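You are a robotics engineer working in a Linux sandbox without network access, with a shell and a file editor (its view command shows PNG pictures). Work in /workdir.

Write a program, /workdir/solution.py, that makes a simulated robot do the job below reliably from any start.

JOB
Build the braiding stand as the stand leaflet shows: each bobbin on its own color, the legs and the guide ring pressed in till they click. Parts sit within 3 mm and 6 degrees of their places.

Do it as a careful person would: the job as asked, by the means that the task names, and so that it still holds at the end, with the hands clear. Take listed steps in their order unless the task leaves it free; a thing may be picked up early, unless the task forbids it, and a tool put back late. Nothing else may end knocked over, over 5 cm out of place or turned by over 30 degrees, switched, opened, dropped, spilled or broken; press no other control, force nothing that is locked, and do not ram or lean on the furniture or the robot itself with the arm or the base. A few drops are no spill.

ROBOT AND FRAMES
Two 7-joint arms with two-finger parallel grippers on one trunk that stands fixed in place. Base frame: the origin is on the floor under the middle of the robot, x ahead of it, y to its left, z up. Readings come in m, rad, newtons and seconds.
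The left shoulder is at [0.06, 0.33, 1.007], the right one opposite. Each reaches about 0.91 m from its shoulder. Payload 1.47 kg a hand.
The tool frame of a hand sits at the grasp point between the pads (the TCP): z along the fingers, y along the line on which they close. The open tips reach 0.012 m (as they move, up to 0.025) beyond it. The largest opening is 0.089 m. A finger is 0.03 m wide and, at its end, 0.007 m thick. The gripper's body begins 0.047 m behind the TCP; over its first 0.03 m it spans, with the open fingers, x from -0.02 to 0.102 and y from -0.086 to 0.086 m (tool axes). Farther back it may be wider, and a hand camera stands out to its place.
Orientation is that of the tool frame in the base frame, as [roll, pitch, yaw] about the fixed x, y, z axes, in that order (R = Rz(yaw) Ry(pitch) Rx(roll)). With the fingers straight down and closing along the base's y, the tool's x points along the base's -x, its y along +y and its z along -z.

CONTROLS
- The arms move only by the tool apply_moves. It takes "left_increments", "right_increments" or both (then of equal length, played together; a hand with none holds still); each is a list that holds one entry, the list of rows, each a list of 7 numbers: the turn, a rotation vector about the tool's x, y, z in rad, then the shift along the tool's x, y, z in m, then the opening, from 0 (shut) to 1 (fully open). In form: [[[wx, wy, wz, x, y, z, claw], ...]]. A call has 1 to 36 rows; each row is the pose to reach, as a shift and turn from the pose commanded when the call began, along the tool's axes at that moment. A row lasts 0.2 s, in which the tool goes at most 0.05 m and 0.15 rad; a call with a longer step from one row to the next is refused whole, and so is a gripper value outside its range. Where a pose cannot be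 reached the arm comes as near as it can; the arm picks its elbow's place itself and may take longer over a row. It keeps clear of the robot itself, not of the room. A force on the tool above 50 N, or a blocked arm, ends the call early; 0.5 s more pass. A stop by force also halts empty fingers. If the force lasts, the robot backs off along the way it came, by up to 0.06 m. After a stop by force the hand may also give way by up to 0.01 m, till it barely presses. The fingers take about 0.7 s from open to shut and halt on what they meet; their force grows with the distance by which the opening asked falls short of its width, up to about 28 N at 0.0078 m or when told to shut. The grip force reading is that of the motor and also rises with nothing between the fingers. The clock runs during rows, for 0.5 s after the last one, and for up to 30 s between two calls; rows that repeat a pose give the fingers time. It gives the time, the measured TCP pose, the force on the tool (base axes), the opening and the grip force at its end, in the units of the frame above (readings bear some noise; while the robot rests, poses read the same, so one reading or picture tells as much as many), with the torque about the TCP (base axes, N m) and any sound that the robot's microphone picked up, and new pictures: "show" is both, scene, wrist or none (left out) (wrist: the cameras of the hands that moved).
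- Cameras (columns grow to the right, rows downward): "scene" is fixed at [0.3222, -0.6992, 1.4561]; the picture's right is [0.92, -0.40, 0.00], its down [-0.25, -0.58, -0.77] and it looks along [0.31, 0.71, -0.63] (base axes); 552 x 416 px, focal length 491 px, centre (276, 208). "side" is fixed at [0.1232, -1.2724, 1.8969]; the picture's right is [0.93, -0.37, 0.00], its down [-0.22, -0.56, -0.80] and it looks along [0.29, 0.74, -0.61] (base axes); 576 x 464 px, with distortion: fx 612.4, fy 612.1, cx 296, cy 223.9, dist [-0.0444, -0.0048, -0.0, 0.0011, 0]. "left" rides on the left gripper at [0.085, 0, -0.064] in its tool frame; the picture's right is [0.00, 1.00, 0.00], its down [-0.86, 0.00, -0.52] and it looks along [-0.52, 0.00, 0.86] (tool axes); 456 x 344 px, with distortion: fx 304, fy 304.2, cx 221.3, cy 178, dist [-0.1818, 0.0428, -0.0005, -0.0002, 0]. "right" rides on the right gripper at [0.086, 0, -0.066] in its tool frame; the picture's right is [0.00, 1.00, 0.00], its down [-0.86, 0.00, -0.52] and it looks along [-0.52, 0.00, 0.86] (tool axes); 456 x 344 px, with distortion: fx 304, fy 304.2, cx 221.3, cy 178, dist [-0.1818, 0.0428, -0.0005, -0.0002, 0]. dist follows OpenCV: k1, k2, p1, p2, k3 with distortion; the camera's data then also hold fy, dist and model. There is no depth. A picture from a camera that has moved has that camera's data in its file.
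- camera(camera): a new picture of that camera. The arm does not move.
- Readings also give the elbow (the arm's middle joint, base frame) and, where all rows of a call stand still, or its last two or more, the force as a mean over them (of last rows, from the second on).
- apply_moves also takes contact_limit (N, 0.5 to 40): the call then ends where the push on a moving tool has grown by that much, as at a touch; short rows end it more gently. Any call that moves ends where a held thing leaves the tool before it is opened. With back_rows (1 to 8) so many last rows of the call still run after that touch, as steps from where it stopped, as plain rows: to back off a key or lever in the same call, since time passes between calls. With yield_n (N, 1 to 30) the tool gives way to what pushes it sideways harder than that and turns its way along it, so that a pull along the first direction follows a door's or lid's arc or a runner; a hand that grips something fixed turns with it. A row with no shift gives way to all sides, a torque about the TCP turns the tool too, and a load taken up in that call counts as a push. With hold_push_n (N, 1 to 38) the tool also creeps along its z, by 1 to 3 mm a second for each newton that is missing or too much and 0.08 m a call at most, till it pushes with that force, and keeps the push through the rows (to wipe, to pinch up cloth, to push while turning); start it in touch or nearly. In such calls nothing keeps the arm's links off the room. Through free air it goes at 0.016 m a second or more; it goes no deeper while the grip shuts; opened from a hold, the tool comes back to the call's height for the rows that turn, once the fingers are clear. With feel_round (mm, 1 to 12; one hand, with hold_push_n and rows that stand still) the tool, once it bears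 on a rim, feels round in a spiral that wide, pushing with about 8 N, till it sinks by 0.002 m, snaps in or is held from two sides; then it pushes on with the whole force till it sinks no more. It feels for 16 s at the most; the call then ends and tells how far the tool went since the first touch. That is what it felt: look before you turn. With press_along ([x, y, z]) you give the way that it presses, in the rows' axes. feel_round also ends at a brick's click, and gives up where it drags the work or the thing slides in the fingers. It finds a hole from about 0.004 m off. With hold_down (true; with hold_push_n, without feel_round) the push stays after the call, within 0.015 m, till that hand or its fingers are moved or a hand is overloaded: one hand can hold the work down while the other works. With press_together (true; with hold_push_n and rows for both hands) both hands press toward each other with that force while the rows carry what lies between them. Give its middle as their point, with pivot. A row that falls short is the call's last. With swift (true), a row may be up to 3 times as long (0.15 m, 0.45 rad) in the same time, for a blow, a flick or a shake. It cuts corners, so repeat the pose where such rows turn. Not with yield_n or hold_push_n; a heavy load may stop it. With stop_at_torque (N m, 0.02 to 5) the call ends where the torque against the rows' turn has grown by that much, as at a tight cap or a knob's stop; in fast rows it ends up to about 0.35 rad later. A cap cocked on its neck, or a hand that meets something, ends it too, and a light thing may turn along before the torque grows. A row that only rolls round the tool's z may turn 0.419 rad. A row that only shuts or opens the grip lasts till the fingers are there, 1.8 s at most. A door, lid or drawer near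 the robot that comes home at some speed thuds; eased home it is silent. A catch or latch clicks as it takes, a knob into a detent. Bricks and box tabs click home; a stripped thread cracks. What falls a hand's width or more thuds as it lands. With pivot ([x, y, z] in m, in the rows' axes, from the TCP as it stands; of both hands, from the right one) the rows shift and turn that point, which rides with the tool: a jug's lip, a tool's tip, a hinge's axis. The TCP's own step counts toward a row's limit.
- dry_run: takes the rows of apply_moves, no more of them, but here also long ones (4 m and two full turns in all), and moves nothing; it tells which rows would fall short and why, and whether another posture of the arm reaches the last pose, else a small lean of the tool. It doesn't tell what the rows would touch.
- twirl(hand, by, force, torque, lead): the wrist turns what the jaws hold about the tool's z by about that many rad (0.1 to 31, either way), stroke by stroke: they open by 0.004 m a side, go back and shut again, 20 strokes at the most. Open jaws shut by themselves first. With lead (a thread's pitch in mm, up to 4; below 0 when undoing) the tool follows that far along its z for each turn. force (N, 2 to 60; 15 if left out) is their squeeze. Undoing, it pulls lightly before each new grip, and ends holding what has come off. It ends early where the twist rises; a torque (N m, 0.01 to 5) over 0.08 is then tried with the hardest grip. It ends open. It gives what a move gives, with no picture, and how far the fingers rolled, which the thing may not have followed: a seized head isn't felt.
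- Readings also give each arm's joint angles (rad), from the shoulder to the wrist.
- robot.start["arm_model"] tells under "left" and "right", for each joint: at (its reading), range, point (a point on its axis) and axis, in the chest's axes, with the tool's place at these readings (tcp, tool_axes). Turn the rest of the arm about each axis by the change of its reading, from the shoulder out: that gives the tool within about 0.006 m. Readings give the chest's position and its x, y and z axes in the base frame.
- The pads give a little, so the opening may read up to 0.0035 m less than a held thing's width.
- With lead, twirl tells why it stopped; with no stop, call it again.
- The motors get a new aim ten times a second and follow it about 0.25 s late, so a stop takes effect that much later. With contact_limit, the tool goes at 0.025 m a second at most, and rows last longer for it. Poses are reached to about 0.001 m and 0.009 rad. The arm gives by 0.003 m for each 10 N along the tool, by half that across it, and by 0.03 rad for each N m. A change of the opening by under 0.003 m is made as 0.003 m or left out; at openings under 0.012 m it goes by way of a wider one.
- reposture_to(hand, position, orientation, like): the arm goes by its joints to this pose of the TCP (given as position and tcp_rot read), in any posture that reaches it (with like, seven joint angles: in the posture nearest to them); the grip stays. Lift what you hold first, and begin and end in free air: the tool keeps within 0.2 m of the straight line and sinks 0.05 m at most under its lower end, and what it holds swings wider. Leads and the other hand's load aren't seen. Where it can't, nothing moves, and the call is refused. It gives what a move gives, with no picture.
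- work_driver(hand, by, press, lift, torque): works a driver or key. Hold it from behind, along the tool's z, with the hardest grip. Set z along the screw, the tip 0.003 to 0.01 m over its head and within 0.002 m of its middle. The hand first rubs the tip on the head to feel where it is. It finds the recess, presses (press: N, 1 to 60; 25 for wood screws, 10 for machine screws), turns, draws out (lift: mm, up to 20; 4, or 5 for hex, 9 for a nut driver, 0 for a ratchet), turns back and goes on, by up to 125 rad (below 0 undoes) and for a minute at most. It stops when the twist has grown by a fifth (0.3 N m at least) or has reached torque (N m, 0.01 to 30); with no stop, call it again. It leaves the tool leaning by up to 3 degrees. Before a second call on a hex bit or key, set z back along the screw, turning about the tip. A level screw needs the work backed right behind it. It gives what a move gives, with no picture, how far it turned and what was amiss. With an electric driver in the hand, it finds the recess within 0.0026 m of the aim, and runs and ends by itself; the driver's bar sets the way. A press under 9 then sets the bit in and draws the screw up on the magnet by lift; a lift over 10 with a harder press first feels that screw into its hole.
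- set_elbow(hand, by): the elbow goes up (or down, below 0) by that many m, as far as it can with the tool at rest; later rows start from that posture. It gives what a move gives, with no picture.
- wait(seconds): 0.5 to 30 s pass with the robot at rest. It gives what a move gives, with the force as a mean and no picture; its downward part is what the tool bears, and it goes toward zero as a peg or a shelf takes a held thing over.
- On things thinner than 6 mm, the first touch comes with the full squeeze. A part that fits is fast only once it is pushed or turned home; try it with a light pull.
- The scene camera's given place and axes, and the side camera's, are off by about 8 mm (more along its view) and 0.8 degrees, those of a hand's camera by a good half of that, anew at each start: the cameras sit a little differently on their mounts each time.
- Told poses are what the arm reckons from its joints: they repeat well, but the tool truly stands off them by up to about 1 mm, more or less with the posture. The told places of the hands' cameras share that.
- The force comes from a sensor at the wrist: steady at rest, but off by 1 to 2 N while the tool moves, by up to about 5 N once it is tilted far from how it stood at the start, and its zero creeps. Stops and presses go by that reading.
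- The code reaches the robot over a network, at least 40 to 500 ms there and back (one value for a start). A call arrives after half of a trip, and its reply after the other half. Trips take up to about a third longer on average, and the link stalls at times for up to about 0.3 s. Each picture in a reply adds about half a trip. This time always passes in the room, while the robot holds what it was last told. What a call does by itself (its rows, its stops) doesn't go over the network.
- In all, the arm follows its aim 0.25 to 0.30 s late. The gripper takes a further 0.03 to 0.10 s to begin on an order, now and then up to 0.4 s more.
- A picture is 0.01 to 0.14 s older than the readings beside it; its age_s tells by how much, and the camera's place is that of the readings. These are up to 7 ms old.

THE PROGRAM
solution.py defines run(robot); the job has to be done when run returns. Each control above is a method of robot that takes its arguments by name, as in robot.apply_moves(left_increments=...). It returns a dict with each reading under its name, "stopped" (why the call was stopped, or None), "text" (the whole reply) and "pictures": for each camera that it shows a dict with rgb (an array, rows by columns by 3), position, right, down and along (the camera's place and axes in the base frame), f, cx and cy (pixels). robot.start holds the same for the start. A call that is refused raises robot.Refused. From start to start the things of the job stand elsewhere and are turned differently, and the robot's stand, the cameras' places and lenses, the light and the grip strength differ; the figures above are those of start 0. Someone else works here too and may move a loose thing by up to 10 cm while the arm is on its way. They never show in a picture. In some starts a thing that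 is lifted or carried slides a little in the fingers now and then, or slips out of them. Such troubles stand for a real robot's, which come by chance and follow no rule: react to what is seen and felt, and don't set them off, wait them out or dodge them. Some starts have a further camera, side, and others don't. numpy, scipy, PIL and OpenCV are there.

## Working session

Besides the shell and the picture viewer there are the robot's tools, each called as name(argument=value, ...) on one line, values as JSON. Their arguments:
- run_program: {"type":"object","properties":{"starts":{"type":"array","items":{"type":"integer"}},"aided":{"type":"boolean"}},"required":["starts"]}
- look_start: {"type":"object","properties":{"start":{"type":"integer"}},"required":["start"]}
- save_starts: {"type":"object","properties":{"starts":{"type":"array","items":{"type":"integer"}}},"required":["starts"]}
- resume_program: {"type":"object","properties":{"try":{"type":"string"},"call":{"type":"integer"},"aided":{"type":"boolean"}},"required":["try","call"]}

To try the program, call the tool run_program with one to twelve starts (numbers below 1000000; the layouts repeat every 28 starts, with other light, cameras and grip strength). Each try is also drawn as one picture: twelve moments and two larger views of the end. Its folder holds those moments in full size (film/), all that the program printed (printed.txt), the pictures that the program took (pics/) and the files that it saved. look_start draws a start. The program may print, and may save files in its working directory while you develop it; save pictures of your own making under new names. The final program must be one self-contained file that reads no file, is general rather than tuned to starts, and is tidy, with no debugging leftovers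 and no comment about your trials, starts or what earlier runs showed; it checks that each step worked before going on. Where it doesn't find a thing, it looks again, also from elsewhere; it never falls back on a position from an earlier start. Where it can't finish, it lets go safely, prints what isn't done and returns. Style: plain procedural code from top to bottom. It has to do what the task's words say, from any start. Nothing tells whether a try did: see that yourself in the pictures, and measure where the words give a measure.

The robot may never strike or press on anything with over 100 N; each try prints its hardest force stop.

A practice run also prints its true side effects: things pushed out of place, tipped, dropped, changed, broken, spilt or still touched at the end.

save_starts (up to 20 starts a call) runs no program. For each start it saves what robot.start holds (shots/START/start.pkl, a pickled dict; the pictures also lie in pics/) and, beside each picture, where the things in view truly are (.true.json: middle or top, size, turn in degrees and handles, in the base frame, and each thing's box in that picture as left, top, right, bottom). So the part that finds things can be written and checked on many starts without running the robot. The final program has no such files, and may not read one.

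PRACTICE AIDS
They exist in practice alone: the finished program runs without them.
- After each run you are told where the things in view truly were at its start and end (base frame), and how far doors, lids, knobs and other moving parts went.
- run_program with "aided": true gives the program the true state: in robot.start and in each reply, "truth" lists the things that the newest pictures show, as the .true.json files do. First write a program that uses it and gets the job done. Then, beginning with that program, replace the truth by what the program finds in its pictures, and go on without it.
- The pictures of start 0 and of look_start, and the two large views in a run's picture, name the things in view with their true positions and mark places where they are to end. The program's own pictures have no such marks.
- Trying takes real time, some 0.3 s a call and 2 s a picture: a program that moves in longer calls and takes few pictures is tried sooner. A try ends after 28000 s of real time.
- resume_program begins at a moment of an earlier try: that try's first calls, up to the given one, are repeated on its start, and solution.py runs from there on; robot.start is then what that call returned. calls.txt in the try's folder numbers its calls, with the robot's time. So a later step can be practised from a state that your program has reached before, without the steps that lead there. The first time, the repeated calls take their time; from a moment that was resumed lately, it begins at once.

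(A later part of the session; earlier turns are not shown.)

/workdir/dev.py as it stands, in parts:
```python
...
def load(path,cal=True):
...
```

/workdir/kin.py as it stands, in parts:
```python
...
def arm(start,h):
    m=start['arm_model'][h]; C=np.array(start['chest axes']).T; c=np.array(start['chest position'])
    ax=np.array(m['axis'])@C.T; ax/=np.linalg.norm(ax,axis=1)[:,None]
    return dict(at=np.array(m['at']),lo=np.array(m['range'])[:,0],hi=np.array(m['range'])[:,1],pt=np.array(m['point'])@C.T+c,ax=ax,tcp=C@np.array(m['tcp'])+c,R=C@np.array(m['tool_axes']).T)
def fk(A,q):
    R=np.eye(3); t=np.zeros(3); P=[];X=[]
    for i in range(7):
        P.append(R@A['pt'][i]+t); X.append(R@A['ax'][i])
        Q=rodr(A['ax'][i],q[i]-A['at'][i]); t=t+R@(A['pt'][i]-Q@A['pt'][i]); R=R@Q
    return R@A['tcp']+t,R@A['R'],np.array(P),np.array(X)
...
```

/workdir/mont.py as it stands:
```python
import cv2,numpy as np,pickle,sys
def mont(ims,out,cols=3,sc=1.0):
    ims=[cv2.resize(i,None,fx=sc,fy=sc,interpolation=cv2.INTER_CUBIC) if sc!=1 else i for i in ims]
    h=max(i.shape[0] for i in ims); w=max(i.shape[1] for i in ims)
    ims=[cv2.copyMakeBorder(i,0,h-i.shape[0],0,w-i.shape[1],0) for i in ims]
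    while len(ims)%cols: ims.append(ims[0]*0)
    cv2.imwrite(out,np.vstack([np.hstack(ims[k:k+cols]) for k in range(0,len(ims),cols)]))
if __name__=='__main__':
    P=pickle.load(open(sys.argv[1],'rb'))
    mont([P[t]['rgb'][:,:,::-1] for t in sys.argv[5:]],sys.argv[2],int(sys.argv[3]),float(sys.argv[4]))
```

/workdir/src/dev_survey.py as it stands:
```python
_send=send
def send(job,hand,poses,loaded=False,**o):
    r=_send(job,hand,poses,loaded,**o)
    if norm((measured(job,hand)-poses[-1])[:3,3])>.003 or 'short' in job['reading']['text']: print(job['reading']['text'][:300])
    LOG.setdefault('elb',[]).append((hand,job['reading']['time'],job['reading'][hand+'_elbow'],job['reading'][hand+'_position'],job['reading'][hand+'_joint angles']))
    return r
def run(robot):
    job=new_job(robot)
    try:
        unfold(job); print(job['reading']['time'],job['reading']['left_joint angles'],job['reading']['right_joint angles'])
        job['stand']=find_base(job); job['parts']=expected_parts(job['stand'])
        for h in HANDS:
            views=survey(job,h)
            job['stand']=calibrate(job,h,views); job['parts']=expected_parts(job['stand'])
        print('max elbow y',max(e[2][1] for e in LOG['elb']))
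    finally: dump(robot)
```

```bash
cd /workdir && cat dev.py t5.py t7.py; ls runs; ls v | head -50
```

```text
import os,glob,pickle,time,sys
SRC=''.join(open(f'/workdir/src/p{k}.py').read() for k in range(1,9) if os.path.exists(f'/workdir/src/p{k}.py'))
exec(SRC)
from mont import mont
np.set_printoptions(precision=3,suppress=True,linewidth=170)
SH={'left':np.array([.06,.33,1.007]),'right':np.array([.06,-.33,1.007])}
def load(path,cal=True):
    D=pickle.load(open(path,'rb')); V=[]
    for v in D['views']:
        w=make_view(v['pic']); w.update({k:v[k] for k in v if k!='pic'}); w.update(fingers=finger_solids(v['tool'],v['opening'])); w['camera']=w['told']@v.get('mount',np.eye(4)); V.append(w)
    job=dict(mount={},shoulder=SH,parts={},done=[],held=None,white={})
    if cal:
        for h in HANDS:
            vs=[v for v in V if v['hand']==h][:6]
            job['stand']=calibrate(job,h,vs)
        for v in V: v['camera']=v['told']@job['mount'][v['hand']]
    T={}
    for tr in [D['truth']]+[v['truth'] for v in V[:12]]:
        for t in tr or []: T[(t['name'],tuple(t['centre']))]=t
    return job,V,list(T.values())
def surveys():
    out=[]
    for p in sorted(glob.glob('/workdir/runs/01[013]_*/data.pkl')):
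        if len(pickle.load(open(p,'rb'))['views'])==12: out.append(p)
    return out
KIND={'large counterweight':'large weight','small counterweight':'small weight','wound bobbin':'red bobbin','round stand top':'top','stand leg':'leg 1','guide ring':'ring'}
def draw(view,name,frame,col=(255,0,255),sc=3,im=None):
    im=cv2.resize(view['image'].clip(0,255).astype(np.uint8)[:,:,::-1],None,fx=sc,fy=sc,interpolation=cv2.INTER_CUBIC) if im is None else im
    ic=inverse(view['camera'])@frame; e=outline(name,inverse(ic)[:3,3])
    for p in pixels(view,moved(ic,e[:,:3])):
        x,y=((p+.5)*sc-.5).round().astype(int)
        if 0<=x<im.shape[1]-1 and 0<=y<im.shape[0]-1: im[y:y+2,x:x+2]=col
    return im
def crop(im,view,frame,half,sc=3):
    c=((project(view,[frame[:3,3]])[0]+.5)*sc).clip(-2000,4000); return cv2.getRectSubPix(im,(2*half,2*half),(float(c[0]),float(c[1])))
from dev import *
import dev
def prep(path):
    job,V,T=load(path,False)
    S={h:calibrate(job,h,[v for v in V if v['hand']==h][:6]) for h in HANDS}; st=S['right']
    W={h:board_colour([v for v in V if v['hand']==h][:6],S[h]) for h in HANDS}
    for v in V: v['camera']=st@inverse(S[v['hand']])@v['told']@job['mount'][v['hand']]; v['board']=W[v['hand']]; v['table']=st[2,3]+TABLE_Z
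    return job,V[:12],T,st
if __name__=='__main__':
  rows=[]
  for path in surveys()[int(sys.argv[1]):int(sys.argv[2])]:
    job,V,T,st=prep(path); known=expected_parts(st); t0=time.time()
    bl=[s for n,f in known.items() for s in part_solids(n,f)]
    print(path)
    ims=[]
    for n in ['large weight','small weight','ring']+BOBBINS:
        res=sorted([search_near(n,p,V,st,bl) for p in colour_peaks(n,V,st,bl)],key=lambda r:-r[0])
        m,f=res[0]; t=min(T,key=lambda t:norm(f[:3,3]-t['centre']))
        tilt=np.degrees(np.arccos(f[2,2]))
        print('  %-13s %.2f'%(n,m),t['name'][:9],((f[:3,3]-t['centre'])*1000).round(1),'tilt %.0f/%d'%(tilt,t['tilt']),'others',np.array([r[0] for r in res[1:]]).round(2))
        v=views_of(f[:3,3],V,bl)[0]; ims.append(crop(draw(v,n,f),v,f,100))
    print('  time %.1f'%(time.time()-t0)); rows+=ims
  mont(rows,'v/m.png',7)
from t5 import *
import dev
# ring only: survey views and close views, several shapes
data=[prep(p) for p in surveys()]
close=[]
for s in (1,4,6):
    job,V,T=load(f'runs/009_start{s}/data.pkl',False)
    vs=[v for v in V if v['hand']=='right']; st=calibrate(job,'right',[v for v in vs if v['tag']!='close']); W=board_colour(vs[:5],st)
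    for v in vs: v['board']=W; v['table']=.74; v['camera']=v['told']@job['mount']['right']
    close.append((job,vs[-1:],T,st))
shapes={'new':(PARTS['ring']['stack'],.0175)}
for k,(stack,b) in shapes.items():
    PARTS['ring']['stack']=stack; PARTS['ring']['bores']=[(0,0,b)]; R=[]
    for job,V,T,st in data+close:
        t=[t for t in T if t['name']=='guide ring'][0]
        if t['centre'][2]>.757 or t['centre'][2]<.7505: assert t['tilt']<3
        m,f=search_near('ring',np.array(t['centre'])+[.004,-.003,0],V,st,[])
        R.append([m,*((f[:3,3]-t['centre'])*1000),np.degrees(np.arccos(f[2,2]))-t['tilt']])
    R=np.array(R); print(k,'median',np.median(R[:-3],0),'worst',R[:-3,0].min(),np.abs(R[:-3,1:]).max(0)); print(R[-3:].round(2)); print(np.sort(norm(R[:-3,1:3])).round(1))
003_start1
004_start0
005_start0
006_start0
007_start0
008_start0
009_start1
009_start3
009_start4
009_start6
010_start28
010_start29
010_start30
010_start31
010_start32
010_start33
010_start34
010_start35
010_start36
010_start37
010_start38
010_start39
011_start31
011_start32
011_start42
011_start44
011_start49
011_start50
013_start15
013_start31
013_start54
013_start57
013_start62
013_start68
a.png
all.txt
b.png
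c.png
m.png
m2.png
sc0.png
sc12.png
sc18.png
sc24.png
sc6.png
z.png
```

View /workdir/start0/pics/000_scene.png

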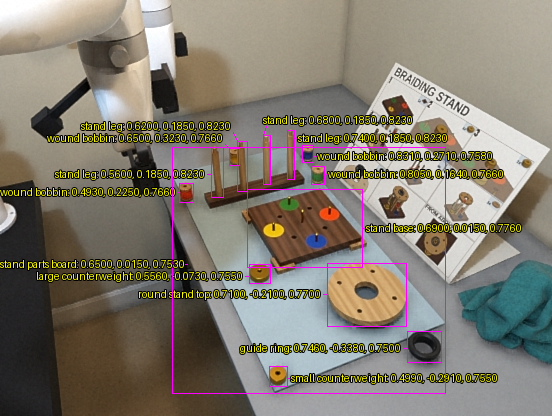

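```bash
cd /workdir && cat runs/008_start0/printed.txt | head -150; cat runs/008_start0/calls.txt | head -20; ls runs/008_start0; cat body.py | head -200
```

```text
ik [ 0.04 -0.08 -0.29  1.89 -0.02  1.33 -0.25] 2.556870304119622e-16
repost left t 5.7 [-0.3  0.3 -0.1] [0.082, -0.082, -0.335, 1.888, -0.026, 1.335, -0.248] None
ik [ 0.19 -0.13 -0.11  1.95 -0.01  1.33  0.08] 2.492812039637284e-16
repost right t 13.3 [ 0.2 -0.1  0.3] [0.209, -0.131, -0.131, 1.944, -0.021, 1.326, 0.08] None
claw 0.0 19.7 0.0396 28.0 [0.0, 0.1, -0.3] [0.5499, -0.0764, 0.7764]
   L 25.8 [0.6901 0.0164 0.8068] [ 0.004 -0.002  1.   ] [-0.6, -0.3, -1.8] None None None 
   touch 27.5 [0.6902 0.0162 0.8018] [ 0.004 -0.002  1.   ] [-0.1, -0.1, -1.5] None None None ght hand): the force on the tool changed by as much as was asked; the 
   feel 46.5 [0.6898 0.0177 0.7698] [0.006 0.003 1.   ] [-3.3, -8.5, 7.4] [-0.53, -1.98, 5.44] None [-0.0006, 0.0016, -0.0011] 
claw 0.5842696629213484 48.0 0.0516 0.0 [-0.2, -0.7, -0.5] [0.6841, 0.014, 0.7982]
  short [-3.3  6.  -6.3] None [0.447, 0.803, 0.093, 1.349, -0.091, 0.733, 0.047]
claw 0.0 56.2 0.0276 28.1 [0.0, -0.8, 0.1] [0.4927, -0.2904, 0.778]
   S 64.4 [0.6904 0.0156 0.8074] [-0.004 -0.008  1.   ] [0.1, -0.1, -0.3] None None None 
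   touch 66.2 [0.6899 0.0163 0.8016] [-0.003 -0.01   1.   ] [-0.4, -0.9, -0.8] None None None ght hand): the force on the tool changed by as much as was asked; the 
   feel 73.8 [0.6897 0.0157 0.7843] [-0.036 -0.032  0.999] [-0.2, -0.2, 0.2] [-0.86, -0.54, 5.67] None [-0.0011, -0.0012, -0.0008] ght hand): it sank and bears again, or is held from two sides; the com
claw 0.44943820224719105 74.8 0.0396 0.1 [-0.1, -0.1, 0.1] [0.6829, 0.0122, 0.814]
claw 0.0 87.2 0.0296 28.1 [0.9, 0.3, 0.5] [0.4947, 0.2336, 0.7879]
   b1 95.4 [0.7554 0.0151 0.8027] [-0.002  0.001  1.   ] [0.3, 0.3, 0.1] None None None 
   touch 97.7 [0.7558 0.0157 0.7908] [-0.001 -0.002  1.   ] [-0.3, 0.3, 0.4] None None None ft hand): the force on the tool changed by as much as was asked; the c
   feel 101.4 [0.7552 0.0152 0.7705] [-0.013  0.005  1.   ] [0.4, 0.6, 0.5] [-1.83, 1.32, 4.22] None [-0.0008, -0.0001, -0.0205] ft hand): it sank and bears again, or is held from two sides; the comm
claw 0.47191011235955055 102.4 0.0416 0.1 [0.5, 0.5, 0.4] [0.7469, 0.0193, 0.8103]
claw 0.0 113.2 0.0296 28.0 [0.4, -0.2, 0.1] [0.6492, 0.3236, 0.7843]
   b2 120.8 [0.6255 0.015  0.8034] [-0.     0.006  1.   ] [0.9, 0.1, -0.1] None None None 
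   touch 123.2 [0.6252 0.0154 0.7922] [0.002 0.004 1.   ] [-0.1, 0.2, -0.4] None None None ft hand): the force on the tool changed by as much as was asked; the c
   feel 126.8 [0.6242 0.0158 0.7709] [-0.003 -0.     1.   ] [0.5, 0.1, 0.2] [-2.1, 1.05, 4.29] None [-0.0013, 0.0002, -0.0214] ft hand): it sank and bears again, or is held from two sides; the comm
claw 0.47191011235955055 127.8 0.0416 0.0 [0.4, 0.0, 0.0] [0.6235, 0.0166, 0.8072]
claw 0.0 137.2 0.016 27.7 [0.3, -0.1, 0.2] [0.5508, 0.1848, 0.8801]
   leg0 145.7 [ 0.726  -0.0207  0.7717] [ 0.004 -0.001  1.   ] [0.2, 0.1, -0.1] None None None 
   touch 147.3 [ 0.7257 -0.0207  0.7694] [ 0.006 -0.002  1.   ] [0.6, 0.2, 0.1] None None None ft hand): the force on the tool changed by as much as was asked; the c
   feel 150.4 [ 0.7257 -0.0201  0.7565] [0.005 0.001 1.   ] [-4.9, 2.7, 1.2] [-0.45, 0.41, 4.22] snap [-0.0006, 0.0011, -0.0131] ft hand): it sank and bears again, or is held from two sides; the comm
   feel 152.7 [ 0.7266 -0.0206  0.7563] [-0.002  0.004  1.   ] [-9.5, 4.9, 10.5] [-8.73, 4.27, 8.21] None None 
   feel 154.9 [ 0.7291 -0.0214  0.7566] [-0.01   0.008  1.   ] [-11.3, 5.5, 15.2] [-11.1, 5.48, 13.95] None None 
   feel 157.1 [ 0.7303 -0.0222  0.7565] [-0.018  0.011  1.   ] [-12.6, 5.9, 19.9] [-12.69, 6.05, 18.8] None None 
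   feel 159.4 [ 0.732  -0.0232  0.7538] [-0.025  0.015  1.   ] [-12.8, 6.3, 24.1] [-13.28, 6.24, 22.91] None None 
   feel 161.6 [ 0.7361 -0.0251  0.7351] [-0.031  0.017  0.999] [0.0, 0.7, 19.2] [-5.6, 2.95, 22.4] None None 
   feel 163.8 [ 0.7371 -0.0257  0.7198] [-0.031  0.018  0.999] [-6.3, 3.0, 34.2] [-2.73, 1.87, 26.11] None None 
claw 0.31460674157303375 165.7 0.0276 0.1 [0.3, -0.3, 0.7] [0.7246, -0.0197, 0.8478]
  short [ -5.1   2.4 -33.7] None [0.672, 0.86, -0.276, 1.248, 0.279, 0.71, -0.089]
  short [-2.1  1.  -2.5] None [0.546, 0.967, -0.257, 0.419, 0.218, 1.412, 0.005]
claw 0.0 174.8 0.016 28.4 [0.3, -0.3, 0.2] [0.6126, 0.1847, 0.8796]
  short [0.2 0.9 2.9] None [0.469, 0.805, -0.204, 0.651, 0.168, 1.433, -0.087]
   leg1 183.1 [0.7251 0.0512 0.7706] [0.004 0.    1.   ] [0.5, -0.4, -0.3] None None None 
   touch 185.6 [0.7254 0.0513 0.7582] [0.004 0.    1.   ] [0.6, -0.1, 0.6] None None None ft hand): the force on the tool changed by as much as was asked; the c
   feel 187.8 [0.7273 0.051  0.7569] [-0.007  0.006  1.   ] [-3.3, 1.5, 9.1] [-1.76, 0.78, 7.68] snap None 
claw 0.31460674157303375 189.7 0.0276 0.1 [0.4, -0.2, -0.1] [0.7187, 0.0547, 0.8844]
  short [ 0.6 -0.3 -8.4] None [0.511, 0.719, -0.178, 1.253, 0.162, 0.92, -0.126]
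claw 0.0 199.8 0.016 28.1 [0.5, -0.1, -0.1] [0.6755, 0.1848, 0.8792]
  short [ 0.6 -0.8  2.9] None [0.653, 0.681, -0.159, 1.319, 0.096, 0.972, 0.058]
   leg2 206.9 [ 0.6551 -0.0218  0.7759] [-0.007 -0.003  1.   ] [1.0, -0.8, 0.5] None None None 
   touch 208.7 [ 0.6542 -0.0211  0.7695] [-0.003 -0.004  1.   ] [0.6, 0.4, -0.4] None None None ft hand): the force on the tool changed by as much as was asked; the c
   feel 211.7 [ 0.6563 -0.0222  0.7583] [-0.009 -0.001  1.   ] [0.3, 0.1, 1.5] [-0.04, 0.57, 4.84] None [0.0004, -0.0003, -0.0118] ft hand): it sank and bears again, or is held from two sides; the comm
   feel 214.0 [ 0.6589 -0.0229  0.7582] [-0.016  0.002  1.   ] [-0.7, 0.8, 9.3] [-0.69, 0.79, 7.86] None None 
   feel 216.2 [ 0.6621 -0.0245  0.7576] [-0.027  0.007  1.   ] [-0.1, 0.7, 14.3] [-0.42, 0.84, 13.33] None None 
   feel 218.4 [ 0.6606 -0.0235  0.7571] [-0.026  0.006  1.   ] [-7.1, 4.5, 19.7] [-6.43, 4.3, 19.3] snap None 
claw 0.31460674157303375 220.9 0.0276 0.0 [0.5, -0.4, -0.1] [0.6504, -0.0196, 0.8841]
  short [  1.4  -1.  -17.7] None [0.644, 0.679, -0.148, 1.312, 0.089, 0.976, 0.061]
claw 0.0 232.7 0.016 28.4 [0.1, 0.2, 0.1] [0.7362, 0.1848, 0.8773]
   leg3 239.4 [0.6542 0.0506 0.7733] [0.005 0.    1.   ] [0.3, 0.0, -0.1] None None None 
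   touch 241.0 [0.6539 0.0506 0.7704] [0.005 0.    1.   ] [0.0, -0.1, 0.6] None None None ft hand): the force on the tool changed by as much as was asked; the c
   feel 244.0 [0.6565 0.0497 0.7585] [0.005 0.011 1.   ] [-0.1, 0.3, 0.8] [-0.44, 0.18, 4.64] None [0.0015, 0.0007, -0.0119] ft hand): it sank and bears again, or is held from two sides; the comm
   feel 246.3 [0.659  0.0486 0.7579] [-0.004  0.013  1.   ] [-1.0, 0.8, 9.4] [-1.2, 0.77, 8.05] None None 
   feel 248.5 [0.6595 0.0479 0.7579] [-0.007  0.014  1.   ] [-3.8, 1.1, 14.6] [-3.44, 1.4, 13.97] None None 
   feel 250.8 [0.6599 0.0466 0.7576] [-0.011  0.016  1.   ] [-5.4, 0.9, 18.7] [-6.23, 1.62, 18.8] None None 
   feel 253.0 [0.6625 0.0458 0.7534] [-0.019  0.018  1.   ] [-6.1, 0.8, 23.2] [-6.44, 1.33, 22.14] None None 
   feel 255.2 [0.6615 0.0464 0.7362] [-0.015  0.018  1.   ] [-5.4, 1.8, 23.1] [-4.01, 1.09, 22.85] snap None 
claw 0.31460674157303375 257.2 0.0276 0.1 [0.2, -0.3, 0.2] [0.6554, 0.0504, 0.8611]
  short [ -1.6   1.9 -19. ] None [0.541, 0.581, -0.134, 1.541, 0.108, 0.845, -0.068]
[-0.8660254 -0.5        0.       ]
claw 0.0 272.4 0.0532 27.7 [-0.8, -1.0, -0.2] [0.6719, -0.2314, 0.7847]
   top 278.2 [0.6904 0.0148 0.902 ] [ 0.001 -0.003  1.   ] [0.3, -0.4, -1.7] None None None 
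   touch 279.8 [0.6904 0.0148 0.8991] [ 0.001 -0.003  1.   ] [0.2, -0.3, 0.1] None None None ght hand): the force on the tool changed by as much as was asked; the 
   feel 283.0 [0.6907 0.0147 0.8859] [ 0.002 -0.003  1.   ] [-0.1, -0.7, 0.9] [-0.32, -0.93, 3.27] None [0.0005, -0.0008, -0.0131] ght hand): it sank and bears again, or is held from two sides; the com
   feel 285.2 [0.6912 0.0151 0.886 ] [-0.    -0.004  1.   ] [-4.9, -3.5, 13.5] [-4.13, -3.06, 11.28] None None 
claw 0.7865168539325844 287.1 0.0696 0.0 [-0.1, -0.5, -0.1] [0.6529, -0.0065, 0.9065]
  short [  0.1  -0.1 -12.1] None [0.475, 0.812, 0.045, 0.951, -0.03, 1.381, 1.557]
claw 0.0 300.0 0.0528 27.7 [0.9, -1.2, 2.5] [0.7431, -0.3376, 0.78]
  short [-1.1 -0.1 -3. ] None [-0.045, 0.782, 0.056, 1.426, -0.096, 0.766, 0.229]
   ring 308.8 [0.6907 0.015  0.9061] [0.002 0.001 1.   ] [0.2, -0.5, -0.5] None None None 
   touch 311.3 [0.6902 0.0152 0.8892] [0.002 0.001 1.   ] [-0.1, -0.4, 1.0] None None None 
   feel 313.6 [0.6909 0.0158 0.8893] [-0.003 -0.003  1.   ] [-3.8, -2.7, 10.3] [-2.51, -1.87, 8.37] None None 
   feel 315.8 [0.6913 0.016  0.8891] [-0.01  -0.007  1.   ] [-3.8, -2.9, 14.7] [-4.39, -2.83, 13.62] None None 
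   feel 318.1 [0.6924 0.0164 0.8877] [-0.014 -0.009  1.   ] [-4.3, -2.7, 19.8] [-4.68, -3.35, 18.33] None None 
   feel 320.3 [0.6931 0.0168 0.8864] [-0.019 -0.012  1.   ] [-6.6, -4.0, 24.6] [-6.33, -3.91, 23.35] None None 
   feel 322.5 [0.6936 0.0172 0.884 ] [-0.018 -0.011  1.   ] [-4.4, -3.7, 30.1] [-4.13, -3.35, 27.99] None None 
   feel 324.8 [0.6937 0.0173 0.884 ] [-0.018 -0.011  1.   ] [-6.5, -4.9, 34.5] [-6.39, -4.72, 34.0] None None 
claw 0.7415730337078652 326.6 0.0664 0.0 [0.3, -0.8, -0.3] [0.6906, 0.015, 0.9241]
  short [ -2.6  -0.6 -34.1] None [0.349, 0.82, 0.278, 1.021, -0.223, 1.152, 0.077]
1 1.8 s apply_moves
2 5.7 s reposture_to
3 8.3 s apply_moves
4 13.3 s reposture_to
5 15.6 s apply_moves
6 16.8 s apply_moves
7 18.0 s apply_moves
8 19.7 s apply_moves
9 20.7 s apply_moves
10 22.0 s apply_moves
11 22.1 s camera
12 23.7 s apply_moves
13 24.8 s apply_moves
14 25.8 s apply_moves
15 25.9 s camera
16 27.5 s apply_moves
17 46.5 s apply_moves
18 48.0 s apply_moves
19 49.0 s apply_moves
20 49.1 s camera
calls.txt
film
film.png
pics
pics.pkl
printed.txt
solution.py
UP=np.array([0,0,1.])
def tip(w): return -0.030+np.sqrt(0.055**2-(w/2-0.009)**2)
def quiet(f,*a,**k):
    import io,contextlib
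    with contextlib.redirect_stdout(io.StringIO()): return f(*a,**k)
def g(*a,**k):
    r=quiet(go,*a,**k); p=pose(a[0])[0]
    if np.linalg.norm(p-a[1])>0.003 or r['stopped']: print('  short',np.round((p-a[1])*1000,1),r['stopped'],r[a[0]+'_joint angles'])
def pick(h,c,w,hgt,az,tilt,high,tag):
    R=frame(az,tilt); p=np.array(c)+UP*(hgt+0.015*abs(np.sin(np.radians(tilt))))-R[:,2]*tip(w)
    g(h,np.r_[p[:2],high],R,claw=(w+0.016)/0.089); g(h,p+UP*0.04,R); g(h,p,R); claw(h,0.0)
    p,R=pose(h); S['rel']=R.T@(np.array(c)-p); S['ax']=R.T@UP
    g(h,p+UP*0.03); g(h,np.r_[p[:2],high]); snap(h,tag+'_held')
def feel(h,n,mm=3,rows=5):
    R=pose(h)[1]
    kw=dict(feel_round=mm) if mm else {}
    r=note(S['robot'].apply_moves(**{h+'_increments':[[[0,0,0,0,0,0,S[h+'claw']]]*rows]},hold_push_n=n,press_along=[float(v) for v in -R.T@UP],**kw))
    where(h,'feel')
def where(h,t):
    r=S['r'];p,R=pose(h); print('  ',t,r['time'],np.round(p+R@S['rel'],4),np.round(R@S['ax'],3),r[h+'_contact_force'],r.get(h+'_mean force'),r.get('heard'),r.get(f'the {h} tool went since the first touch'),(r['stopped'] or '')[20:90])
def place(h,c,rim,az,tilt,high,w,tag,n=10,off=(0,0,0)):
    R=frame(az,tilt); p=np.array(c)-R@S['rel']+off
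    g(h,np.r_[p[:2],high],R); g(h,p+UP*(rim+0.02),R); g(h,p+UP*(rim+0.003),R); where(h,tag); snap(h,tag+'_over')
    quiet(push,h,[0,0,-rim-0.005],3); where(h,'touch')
    if (pose(h)[0]+pose(h)[1]@S['rel'])[2]>c[2]+0.002: feel(h,n)
def leave(h,w,high,tag):
    claw(h,(w+0.012)/0.089); p,R=pose(h); g(h,p+UP*0.04); snap(h,tag+'_done'); g(h,np.r_[p[:2],high])
def run(robot):
    S['robot']=robot; note(robot.start)
    ref=[0.3,0,0,1.8,0,1.2,0]
    g('left',[0.5,0.45,1.05]); goq('left',[0.5,0.45,1.05],frame(0,0),ref)
    g('right',[0.5,-0.3,1.05]); goq('right',[0.5,-0.3,1.05],frame(0,0),ref)
    B=np.array([.69,.015,.77]); h='right'
    pick(h,[.556,-.073,.748],.04,.0015,25,15,.9,'L'); place(h,B,.034,30,15,.9,.04,'L',off=(0,.001,0)); leave(h,.04,.9,'L')
    pick(h,[.499,-.291,.748],.028,.0015,0,15,.9,'S'); place(h,B+[0,0,.014],.02,30,15,.9,.028,'S'); leave(h,.028,.9,'S')
    g('right',[0.5,-0.35,1.05]); h='left'
    pick(h,[.493,.225,.748],.03,.012,-100,20,1.0,'b1'); place(h,B+[.066,0,0],.03,-25,20,1.0,.03,'b1'); leave(h,.03,1.0,'b1')
    pick(h,[.65,.323,.748],.03,.012,20,0,1.0,'b2'); place(h,B+[-.066,0,0],.03,0,0,1.0,.03,'b2',off=(.0015,0,0)); leave(h,.03,1.0,'b2')
    for k,(x,d,tilt) in enumerate([(.56,(.036,-.036),20),(.62,(.036,.036),15),(.68,(-.036,-.036),10),(.74,(-.036,.036),10)]):
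        t=f'leg{k}'
        pick(h,[x,.185,.752],.016,.10,0,tilt,1.07,t); place(h,B+[*d,-.013],.013,-25,tilt,1.07,.016,t)
        for n in (10,15,20,25,30,35):
            feel(h,n,0,8)
            if S['r'].get('heard'): break
        leave(h,.016,1.07,t)
    g('left',[0.5,0.45,1.05]); h='right'
    # top
    R=frame(-60,0); c=np.array([.71,-.21,.764]); y=R[:,1]; print(y)
    p=c+y*0.043+UP*(tip(.054)-.002)
    g(h,np.r_[p[:2],.95],R,claw=.072/.089); g(h,p+UP*.03,R); snap(h,'top_pre'); g(h,p,R); claw(h,0.)
    p,R=pose(h); S['rel']=R.T@(c-p); S['ax']=R.T@UP; g(h,np.r_[p[:2],.95]); snap(h,'top_held')
    place(h,B+[0,0,.119],.010,-60,0,.95,.054,'top'); feel(h,15,0,8); leave(h,.058,.98,'top')
    g(h,[.7,-.3,.98])
    pick(h,[.746,-.338,.74],.054,.0135,-10,10,.98,'ring'); place(h,B+[0,0,.119],.013,30,10,.98,.054,'ring')
    for n in (10,15,20,25,30,35):
        feel(h,n,0,8)
        if S['r'].get('heard'): break
    leave(h,.054,1.0,'ring'); snap('scene','end')
```

```bash
cd /workdir && cat tr.py; ls shots | head -40; python - <<'E'
import json,glob
d=json.load(open(sorted(glob.glob('shots/1/**/*scene*.true.json',recursive=True))[0]))
print(json.dumps(d)[:1500])
E
```

```text
import json,pickle,numpy as np
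def truth(i):
    T={}
    for c in ['scene','side','left','right']:
        try: d=json.load(open(f'shots/{i}/pics/000_{c}.true.json'))
        except: continue
        for t in d['things']:
            T[(t['name'],tuple(t['centre']))]=t
    return [T[k] for k in sorted(T)]
if __name__=='__main__':
  for i in range(28):
    T=truth(i)
    b=np.array([t for t in T if 'top' in t['name']][0]['centre'])+[-.06,.225,0]
    s=f'{i:2d} B({b[0]:.2f},{b[1]:.3f}) '
    for t in T:
        n=t['name']
        if n.startswith('stand') or 'top' in n: 
            if t['yaw']!=-90: s+='YAW!'
            continue
        c=t['centre']
        s+=f" {n[0].upper()}({(c[0]-b[0])*1000:.0f},{(c[1]-b[1])*1000:.0f},{(c[2]-.74)*1000:.0f}"+(f",t{t['tilt']}" if t['tilt'] else '')+')'
    print(s)
0
1
10
11
115
12
13
14
15
16
17
18
19
2
20
21
22
23
24
25
26
27
3
31
4
5
52
53
54
55
56
57
58
59
6
60
61
62
63
64
{"time_s": 0.0, "things": [{"name": "large counterweight", "centre": [0.729, -0.125, 0.755], "size": [0.04, 0.04, 0.014], "yaw": -94.0, "tilt": 0, "foot_top_z": [0.748, 0.762], "box": [136, 196, 155, 213]}, {"name": "small counterweight", "centre": [0.472, -0.249, 0.755], "size": [0.028, 0.028, 0.014], "yaw": -152.0, "tilt": 0, "foot_top_z": [0.748, 0.762], "box": [207, 120, 218, 131]}, {"name": "wound bobbin", "centre": [0.461, 0.227, 0.766], "size": [0.03, 0.03, 0.036], "yaw": 135.0, "tilt": 0, "foot_top_z": [0.748, 0.784], "box": [323, 242, 339, 262]}, {"name": "wound bobbin", "centre": [0.419, 0.172, 0.762], "size": [0.03, 0.03, 0.036], "yaw": 19.0, "tilt": 19, "foot_top_z": [0.738, 0.785], "box": [321, 216, 339, 235]}, {"name": "wound bobbin", "centre": [0.715, 0.367, 0.755], "size": [0.03, 0.03, 0.036], "yaw": -177.0, "tilt": 90, "foot_top_z": [0.737, 0.772], "box": [261, 368, 285, 394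]}, {"name": "wound bobbin", "centre": [0.756, 0.275, 0.766], "size": [0.03, 0.03, 0.036], "yaw": 157.0, "tilt": 0, "foot_top_z": [0.748, 0.784], "box": [218, 340, 235, 362]}, {"name": "round stand top", "centre": [0.66, -0.21, 0.77], "size": [0.14, 0.14, 0.013], "yaw": -90.0, "tilt": 0, "foot_top_z": [0.764, 0.777], "box": [124, 140, 183, 188]}, {"name": "stand leg", "centre": [0.51, 0.185, 0.823], "size": [0.016, 0.016, 0.142], "yaw": -90.0, "tilt": 0, "foot_top_z": [0.752, 0.894], "box": [297, 217, 309, 253]}, {"name": "stand leg", "centre": [0.57, 0.185, 0.823], "size": [0.016, 0.016, 
```

```bash
cd /workdir && cat kin.py; cat mont.py; head -c 1500 v/all.txt
```

```text
import numpy as np
from scipy.spatial.transform import Rotation as Rot
def skew(a): return np.array([[0,-a[2],a[1]],[a[2],0,-a[0]],[-a[1],a[0],0]])
def rodr(a,t):
    K=skew(a); return np.eye(3)+np.sin(t)*K+(1-np.cos(t))*K@K
def arm(start,h):
    m=start['arm_model'][h]; C=np.array(start['chest axes']).T; c=np.array(start['chest position'])
    ax=np.array(m['axis'])@C.T; ax/=np.linalg.norm(ax,axis=1)[:,None]
    return dict(at=np.array(m['at']),lo=np.array(m['range'])[:,0],hi=np.array(m['range'])[:,1],pt=np.array(m['point'])@C.T+c,ax=ax,tcp=C@np.array(m['tcp'])+c,R=C@np.array(m['tool_axes']).T)
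def fk(A,q):
    R=np.eye(3); t=np.zeros(3); P=[];X=[]
    for i in range(7):
        P.append(R@A['pt'][i]+t); X.append(R@A['ax'][i])
        Q=rodr(A['ax'][i],q[i]-A['at'][i]); t=t+R@(A['pt'][i]-Q@A['pt'][i]); R=R@Q
    return R@A['tcp']+t,R@A['R'],np.array(P),np.array(X)
def ik(A,p,R,q,ref=None,n=100):
    q=np.array(q,float)
    for k in range(n):
        pp,RR,P,X=fk(A,q)
        e=np.r_[p-pp,0.3*Rot.from_matrix(R@RR.T).as_rotvec()]
        J=np.vstack([np.cross(X,pp-P).T,0.3*X.T])
        Ji=J.T@np.linalg.inv(J@J.T+1e-4*np.eye(6))
        dq=Ji@e
        if ref is not None and k<n-10: dq+=0.2*(np.eye(7)-Ji@J)@(ref-q)
        dq*=min(1,0.3/max(1e-9,np.abs(dq).max()))
        q=np.clip(q+dq,A['lo']+.05,A['hi']-.05)
    return q,np.linalg.norm(e)
import cv2,numpy as np,pickle,sys
def mont(ims,out,cols=3,sc=1.0):
    ims=[cv2.resize(i,None,fx=sc,fy=sc,interpolation=cv2.INTER_CUBIC) if sc!=1 else i for i in ims]
    h=max(i.shape[0] for i in ims); w=max(i.shape[1] for i in ims)
    ims=[cv2.copyMakeBorder(i,0,h-i.shape[0],0,w-i.shape[1],0) for i in ims]
    while len(ims)%cols: ims.append(ims[0]*0)
    cv2.imwrite(out,np.vstack([np.hstack(ims[k:k+cols]) for k in range(0,len(ims),cols)]))
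if __name__=='__main__':
    P=pickle.load(open(sys.argv[1],'rb'))
    mont([P[t]['rgb'][:,:,::-1] for t in sys.argv[5:]],sys.argv[2],int(sys.argv[3]),float(sys.argv[4]))
--- 0 ['scene', 'right', 'left', 'side'] [0.4795, 0.2333, 1.0063] [0.3716, -0.1232, 1.0884] [0.0001, 0.0001, 1.007]
   guide ring [0.746, -0.338, 0.75] [0.054, 0.054, 0.021] 68.0 0 [0.74, 0.761] {}
   large counterweight [0.556, -0.073, 0.755] [0.04, 0.04, 0.014] -117.0 0 [0.748, 0.762] {}
   round stand top [0.71, -0.21, 0.77] [0.14, 0.14, 0.013] -90.0 0 [0.764, 0.777] {}
   small counterweight [0.499, -0.291, 0.755] [0.028, 0.028, 0.014] -81.0 0 [0.748, 0.762] {}
   stand base [0.69, 0.015, 0.776] [0.184, 0.184, 0.056] -90.0 0 [0.748, 0.804] {}
   stand leg [0.56, 0.185, 0.823] [0.016, 0.016, 0.142] -90.0 0 [0.752, 0.894] {}
   stand leg [0.62, 0.185, 0.823] [0.016, 0.016, 0.142] -90.0 0 [0.752, 0.894] {}
   stand leg [0.68, 0.185, 0.823] [0.016, 0.016, 0.142] -90.0 0 [0.752, 0.894] {}
   stand leg [0.74, 0.185, 0.823] [0.016, 0.016, 0.142] -90.0 0 [0.752, 0.894] {}
   stand parts board [0.65, 0.015, 0.753] [0.65, 0.33, 0.026] -90.0 0 [0.74, 0.766] {}
   wound bobbin [0.493, 0.225, 0.766] [0.03, 0.03, 0.036] 153.0 0 [0.748, 0.784] {}
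   wound bobbin [0.65, 0.323, 0.766] [0.03, 0.03, 0.036] 125.0 0 [0.748, 0.784] {}
   wound bobbin [0.805, 0.164, 0.766] [0.03, 0.03, 0.036] -99.0 0 [0.748, 0.784] {}
   wound bobbin [0.831, 0.271, 0.758] [0.03, 0.03, 0.036] -146.0 0 [0.74, 0.776] {}

--- 1 ['scene', 'right', 'left', 'side'] [0.4182, 0.1999, 1.0427] [0.4213, -0.1899, 1.007] [-0.0002, -0.0001, 1.007]
   guide ring [0.561, -0.368, 0.75] [0.054, 0.054, 0.021] 127.0 0 [0.74, 0.761]
```

```bash
cd /workdir && python tr.py; python - <<'E'
import json
d=json.load(open('shots/1/pics/000_scene.true.json'))
print(d.keys()); print([t for t in d['things'] if 'bobbin' in t['name']][0])
E
```

```text
 0 B(0.65,0.015)  G(96,-353,10) L(-94,-88,15) S(-151,-306,15) W(-157,210,26) W(0,308,26) W(155,149,26) W(181,256,18)
 1 B(0.60,0.015)  G(-39,-383,10) L(129,-140,15) S(-128,-264,15) W(-181,157,22,t19) W(-139,212,26) W(115,352,15,t90) W(156,260,26)
 2 B(0.65,-0.085)  G(-163,-275,18) L(-145,-114,15) S(-29,-378,7) W(-154,11,26) W(-15,320,26) W(57,358,15,t90) W(80,264,26)
 3 B(0.70,0.065)  G(-174,-343,14,t12) L(-124,-101,15) S(-48,-273,15) W(-137,316,26) W(-65,239,26) W(-7,360,15,t90) W(23,229,26)
 4 B(0.55,-0.085)  G(-153,-335,15,t16) L(-172,-93,13,t20) S(47,-322,15) W(-164,-11,26) W(-157,130,26) W(-3,226,26) W(109,343,21,t18)
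 5 B(0.60,0.065)  G(-73,-212,18) L(-149,-127,15) S(-174,-280,12,t24) W(-131,49,26) W(-103,119,26) W(98,129,26) W(116,314,26)
 6 B(0.55,0.065)  G(-77,-301,18) L(-157,51,15) S(-170,-273,13,t35) W(-148,254,26) W(39,241,26) W(153,239,26) W(198,313,15,t90)
 7 B(0.65,0.015)  G(-177,-237,16,t16) L(-84,-142,15) S(-93,-250,15) W(-182,48,18) W(-108,251,26) W(-4,344,21,t15) W(153,181,26)
 8 B(0.65,-0.085)  G(-170,-271,17,t23) L(-181,-46,11,t14) S(-50,-258,15) W(-140,359,15,t90) W(18,238,26) W(110,298,26) W(116,218,26)
 9 B(0.65,-0.035)  G(-127,-201,18) L(-179,0,12,t15) S(-49,-339,7) W(-71,214,26) W(-40,343,21,t17) W(22,320,26) W(42,129,26)
10 B(0.65,-0.035)  G(-95,-222,18) L(-157,2,15) S(-171,-224,12,t30) W(-181,198,21,t19) W(-68,225,26) W(-5,314,26) W(206,243,15,t90)
11 B(0.65,0.065)  G(-109,-340,15,t14) L(-155,18,15) S(-28,-267,15) W(-201,183,15,t91) W(-159,152,26) W(2,251,26) W(162,206,26)
12 B(0.65,-0.085)  G(-157,-353,10) L(-175,-173,12,t17) S(-20,-308,15) W(-90,121,26) W(-11,127,26) W(30,278,26) W(108,272,26)
13 B(0.60,0.065)  G(-160,-232,18) L(-145,-24,15) S(-139,-374,7) W(-149,97,26) W(-91,125,26) W(26,249,26) W(75,308,26)
14 B(0.60,-0.085)  G(-54,-268,18) L(-176,133,12,t17) S(123,-293,15) W(-62,223,26) W(-2,343,21,t17) W(11,127,26) W(199,304,15,t90)
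15 B(0.65,0.065)  G(-91,-205,18) L(-161,-122,15) S(-172,-205,12,t28) W(-183,245,21,t16) W(-84,274,26) W(58,316,26) W(150,142,26)
16 B(0.60,-0.035)  G(-86,-353,10) L(-145,153,15) S(-35,-241,15) W(-18,211,26) W(-12,270,26) W(143,228,26) W(199,159,15,t90)
17 B(0.65,0.015)  G(-172,-299,17,t20) L(-128,-29,15) S(-88,-206,15) W(-148,244,26) W(-127,47,26) W(68,225,26) W(103,341,21,t19)
18 B(0.65,0.015)  G(-105,-386,10) L(-146,-16,15) S(-148,-305,15) W(-152,79,26) W(-150,300,26) W(29,343,21,t16) W(61,233,26)
19 B(0.65,0.065)  G(-56,-252,18) L(-66,-169,15) S(-81,-368,7) W(42,262,26) W(80,323,26) W(118,218,26) W(159,148,26)
20 B(0.65,-0.085)  G(26,-395,10) L(-155,-22,15) S(-146,-400,7) W(-134,67,26) W(-29,319,26) W(87,324,26) W(148,271,26)
21 B(0.65,0.015)  G(-59,-384,10) L(-50,-142,15) S(12,-317,15) W(-159,78,26) W(-129,355,15,t90) W(49,316,26) W(134,356,15,t90)
22 B(0.60,0.065)  G(-146,-215,18) L(-115,-128,15) S(7,-395,7) W(-126,242,26) W(-78,340,18) W(-17,367,15,t90) W(188,132,21,t62)
23 B(0.60,0.065)  G(-116,-364,10) L(-169,-74,14,t23) S(18,-333,12,t26) W(-145,316,26) W(-138,71,26) W(21,296,26) W(108,211,26)
24 B(0.60,0.015)  G(-125,-352,10) L(-120,-109,15) S(-9,-292,15) W(-159,239,26) W(-130,52,26) W(-113,340,18) W(144,131,26)
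25 B(0.65,0.065)  G(-81,-231,18) L(-181,164,11,t14) S(-1,-340,7) W(-105,321,26) W(-91,225,26) W(13,313,26) W(120,296,26)
26 B(0.60,0.015)  G(-177,-260,15,t15) L(-21,-161,15) S(-84,-340,7) W(-150,358,15,t90) W(-149,181,26) W(-40,322,26) W(148,165,26)
27 B(0.60,0.015)  G(-164,-203,18) L(-132,-27,15) S(-86,-321,15) W(-144,162,26) W(-124,107,26) W(78,273,26) W(124,218,26)
dict_keys(['time_s', 'things'])
{'name': 'wound bobbin', 'centre': [0.461, 0.227, 0.766], 'size': [0.03, 0.03, 0.036], 'yaw': 135.0, 'tilt': 0, 'foot_top_z': [0.748, 0.784], 'box': [323, 242, 339, 262]}
```

```bash
cd /workdir && python - <<'E'
import pickle,numpy as np
np.set_printoptions(precision=3,suppress=True,linewidth=170)
s=pickle.load(open('shots/0/start.pkl','rb'))
from kin import *
for h in ('left','right'):
    m=s['arm_model'][h]; print(h,np.array(m['range']).T)
    A=arm(s,h); p,R,P,X=fk(A,np.zeros(7)); print(p,R); print(np.c_[P,X])
    p,R,P,X=fk(A,[0,-0.65,0,2.35,0,1.2,0]); print(p,R); print(np.c_[P,X])
E
```

```text
left [[-3.054 -2.025 -3.054 -0.052 -3.054 -1.658 -3.054]
 [ 3.054  2.059  3.054  3.159  3.054  3.107  3.054]]
[-0.041  0.33   1.889] [[-1. -0. -0.]
 [ 0. -1. -0.]
 [-0. -0.  1.]]
[[ 0.06   0.33   1.007  0.     0.    -1.   ]
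 [ 0.06   0.33   1.007  0.     1.     0.   ]
 [ 0.06   0.33   1.3    0.    -0.    -1.   ]
 [ 0.113  0.33   1.3    0.     1.     0.   ]
 [ 0.035  0.33   1.643  0.     0.    -1.   ]
 [ 0.035  0.33   1.643  0.     1.     0.   ]
 [-0.041  0.33   1.74   0.     0.    -1.   ]]
[0.407 0.33  1.083] [[ 0.971 -0.     0.239]
 [-0.    -1.     0.   ]
 [ 0.239 -0.    -0.971]]
[[ 0.06   0.33   1.007  0.     0.    -1.   ]
 [ 0.06   0.33   1.007  0.     1.     0.   ]
 [-0.117  0.33   1.24   0.605 -0.    -0.796]
 [-0.075  0.33   1.272  0.     1.     0.   ]
 [ 0.274  0.33   1.305 -0.992  0.     0.129]
 [ 0.274  0.33   1.305  0.     1.     0.   ]
 [ 0.371  0.33   1.229 -0.239 -0.     0.971]]
right [[-3.054 -2.025 -3.054 -0.052 -3.054 -1.658 -3.054]
 [ 3.054  2.059  3.054  3.159  3.054  3.107  3.054]]
[-0.041 -0.33   1.889] [[-1. -0. -0.]
 [ 0. -1. -0.]
 [-0. -0.  1.]]
[[ 0.06  -0.33   1.007  0.     0.     1.   ]
 [ 0.06  -0.33   1.007  0.     1.     0.   ]
 [ 0.06  -0.33   1.3    0.     0.     1.   ]
 [ 0.112 -0.33   1.3    0.     1.    -0.   ]
 [ 0.035 -0.33   1.643 -0.     0.     1.   ]
 [ 0.035 -0.33   1.643  0.     1.     0.   ]
 [-0.041 -0.33   1.74  -0.    -0.     1.   ]]
[ 0.407 -0.33   1.083] [[ 0.971 -0.     0.239]
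 [-0.    -1.    -0.   ]
 [ 0.239 -0.    -0.971]]
[[ 0.06  -0.33   1.007  0.     0.     1.   ]
 [ 0.06  -0.33   1.007  0.     1.     0.   ]
 [-0.117 -0.33   1.24  -0.605  0.     0.796]
 [-0.076 -0.33   1.272  0.     1.    -0.   ]
 [ 0.274 -0.33   1.305  0.992 -0.    -0.129]
 [ 0.274 -0.33   1.305  0.     1.     0.   ]
 [ 0.371 -0.33   1.229  0.239 -0.    -0.971]]
```

```bash
cd /workdir && cat src/p1.py src/p2.py src/p3.py src/p4.py src/p5.py src/dev_rec.py src/dev_survey.py > solution.py && time python t5.py 0 4
```

```text
/workdir/runs/010_start28/data.pkl
  large weight  0.80 large cou [ 0.6 -1.1 -2.6] tilt 3/0 others [0.46]
  small weight  0.81 small cou [ 1.   0.4 -2.3] tilt 8/0 others [0.4]
  ring          0.72 guide rin [ 0.1 -2.2 -3.6] tilt 2/0 others [0.33]
  red bobbin    0.70 wound bob [ 1.4 -0.8 -2.4] tilt 2/0 others [0.18 0.11 0.11]
  green bobbin  0.69 wound bob [ 1.3 -1.4 -3.8] tilt 3/0 others []
  yellow bobbin 0.78 wound bob [ 1.7 -1.2 -3.2] tilt 2/0 others [0.63 0.33 0.26 0.2 ]
  blue bobbin   0.64 wound bob [ 1.1 -0.9 -3.3] tilt 2/0 others [0.18]
  time 28.7
/workdir/runs/010_start29/data.pkl
  large weight  0.83 large cou [ 0.8  0.3 -1.8] tilt 3/0 others [0.42 0.38]
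  small weight  0.88 small cou [ 0.2  0.3 -0.5] tilt 0/0 others [0.41 0.37]
  ring          0.75 guide rin [0.5 1.2 1.1] tilt 2/0 others [0.27 0.25 0.23 0.21]
  red bobbin    0.65 wound bob [-0.1  0.4 -0.6] tilt 16/19 others [0.19 0.12 0.12 0.12]
  green bobbin  0.72 wound bob [ 0.3  0.6 -1.6] tilt 1/0 others [0.2]
  yellow bobbin 0.70 wound bob [-0.5  1.  -0.9] tilt 92/90 others [0.39 0.31 0.23 0.2 ]
  blue bobbin   0.69 wound bob [-0.1  0.6 -0.2] tilt 1/0 others [0.19 0.13]
  time 24.2
/workdir/runs/010_start30/data.pkl
  large weight  0.88 large cou [-0.6 -0.2 -1.8] tilt 2/0 others [0.35 0.32]
  small weight  0.70 small cou [-0.3  1.  -0.4] tilt 2/0 others [0.51 0.45]
  ring          0.79 guide rin [ 0.9 -0.7  6.2] tilt 158/0 others [0.35 0.31 0.29 0.27]
  red bobbin    0.78 wound bob [-0.9  0.7 -3.2] tilt 0/0 others [0.17 0.16 0.13]
  green bobbin  0.74 wound bob [-0.6  0.7 -2. ] tilt 89/90 others []
  yellow bobbin 0.74 wound bob [-0.3  0.  -1.3] tilt 1/0 others [0.36 0.32 0.24 0.19]
  blue bobbin   0.75 wound bob [-0.2  0.8 -2.5] tilt 2/0 others [0.17]
  time 28.7
/workdir/runs/010_start33/data.pkl
  large weight  0.87 large cou [-0.7  1.2 -2.2] tilt 3/0 others [0.42 0.37]
  small weight  0.75 small cou [0.3 1.2 0.2] tilt 25/24 others [0.5  0.42]
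  ring          0.75 guide rin [-0.5  1.3 -0.7] tilt 2/0 others [0.31 0.31 0.29 0.23]
  red bobbin    0.72 wound bob [-1.3  1.3 -1.4] tilt 1/0 others [0.64 0.19]
  green bobbin  0.74 wound bob [-1.4  1.7 -2.1] tilt 1/0 others []
  yellow bobbin 0.77 wound bob [-1.6  1.5 -2. ] tilt 1/0 others [0.49 0.37 0.23 0.21]
  blue bobbin   0.71 wound bob [-1.1  2.1 -2.2] tilt 2/0 others [0.2]
  time 22.5
real	1m45.949s
user	1m45.995s
sys	0m0.259s
```

```bash
cd /workdir && python - <<'E'
import pickle,glob,numpy as np
np.set_printoptions(precision=2,suppress=True,linewidth=170)
for p in sorted(glob.glob('runs/013_*/data.pkl')):
    D=pickle.load(open(p,'rb')); q=np.array([e[4] for e in D['elb']]); print(p,q.min(0),q.max(0))
E
sed -n 1,60p lib0.py
```

```text
runs/013_start15/data.pkl [-0.56 -0.8  -0.09  0.72 -0.58  0.02 -0.77] [0.52 0.97 0.78 2.35 0.35 1.55 1.25]
runs/013_start31/data.pkl [-0.43 -0.77 -0.09  0.75 -0.45  0.09 -0.82] [0.54 0.94 0.66 2.35 0.26 1.55 1.22]
runs/013_start54/data.pkl [-0.71 -0.84 -0.1   0.74 -0.63  0.01 -0.73] [0.45 0.85 0.89 2.35 0.43 1.58 1.32]
runs/013_start57/data.pkl [-0.71 -0.85 -0.1   0.74 -0.65 -0.03 -0.73] [0.45 0.85 0.91 2.35 0.44 1.58 1.32]
runs/013_start62/data.pkl [-0.47 -0.78 -0.09  0.96 -0.83 -0.07 -0.85] [0.4  0.88 1.07 2.47 0.64 1.49 1.4 ]
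runs/013_start68/data.pkl [-0.39 -0.75 -0.14  0.73 -0.68  0.01 -0.79] [0.54 0.94 0.67 2.34 0.24 1.56 1.26]
import numpy as np, cv2, pickle
from scipy.spatial.transform import Rotation as Rot
S={}
def unit(v): v=np.asarray(v,float); return v/np.linalg.norm(v)
def note(r):
    S['r']=r; return r
def pose(h):
    r=S['r']; return np.array(r[h+'_position']), Rot.from_euler('xyz',r[h+'_tcp_rot']).as_matrix()
def frame(az,tilt):
    # camera side toward azimuth az (deg); tilt>0 camera up
    a=np.radians(az); t=np.radians(tilt)
    h=np.array([np.cos(a),np.sin(a),0]); up=np.array([0,0,1.])
    x=h*np.cos(t)+up*np.sin(t); z=h*np.sin(t)-up*np.cos(t)
    return np.column_stack([x,np.cross(z,x),z])
def rows_to(h,p,R,claw,step=0.04,astep=0.13):
    p0,R0=pose(h)
    d=R0.T@(np.asarray(p)-p0); w=Rot.from_matrix(R0.T@R).as_rotvec()
    n=int(max(1,np.ceil(np.linalg.norm(d)/step),np.ceil(np.linalg.norm(w)/astep)))
    return [[*(w*k/n),*(d*k/n),claw] for k in range(1,n+1)]
def go(h,p,R=None,claw=None,step=0.04,**kw):
    if R is None: R=pose(h)[1]
    if claw is not None: S[h+'claw']=claw
    rows=rows_to(h,p,R,S.get(h+'claw',1.0),step)
    r=note(S['robot'].apply_moves(**{h+'_increments':[[[float(v) for v in x] for x in rows]]},**kw))
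    p1,R1=pose(h)
    print(h,'t',r['time'],'err',np.round((p1-p)*1000,1),np.round(Rot.from_matrix(R1@R.T).as_rotvec()*1000,1),'F',r[h+'_contact_force'],'op',r[h+'_opening'],r[h+'_gripper_force'],r['stopped'])
    return r
def repost(h,p,R,like=None):
    kw={} if like is None else {'like':[float(v) for v in like]}
    r=note(S['robot'].reposture_to(hand=h,position=[float(v) for v in p],orientation=[float(v) for v in Rot.from_matrix(R).as_euler('xyz')],**kw))
    p1,R1=pose(h)
    print('repost',h,'t',r['time'],np.round((p1-p)*1000,1),r[h+'_joint angles'],r['stopped'])
    return r
def snap(c,tag):
    r=S['robot'].camera(camera=c)
    pic=r['pictures'][c]
    S.setdefault('pics',{})[tag]=dict(pic,reading={k:v for k,v in S['r'].items() if k not in('pictures','arm_model')},truth=r.get('truth'))
    pickle.dump(S['pics'],open('pics.pkl','wb'))
    return r
```

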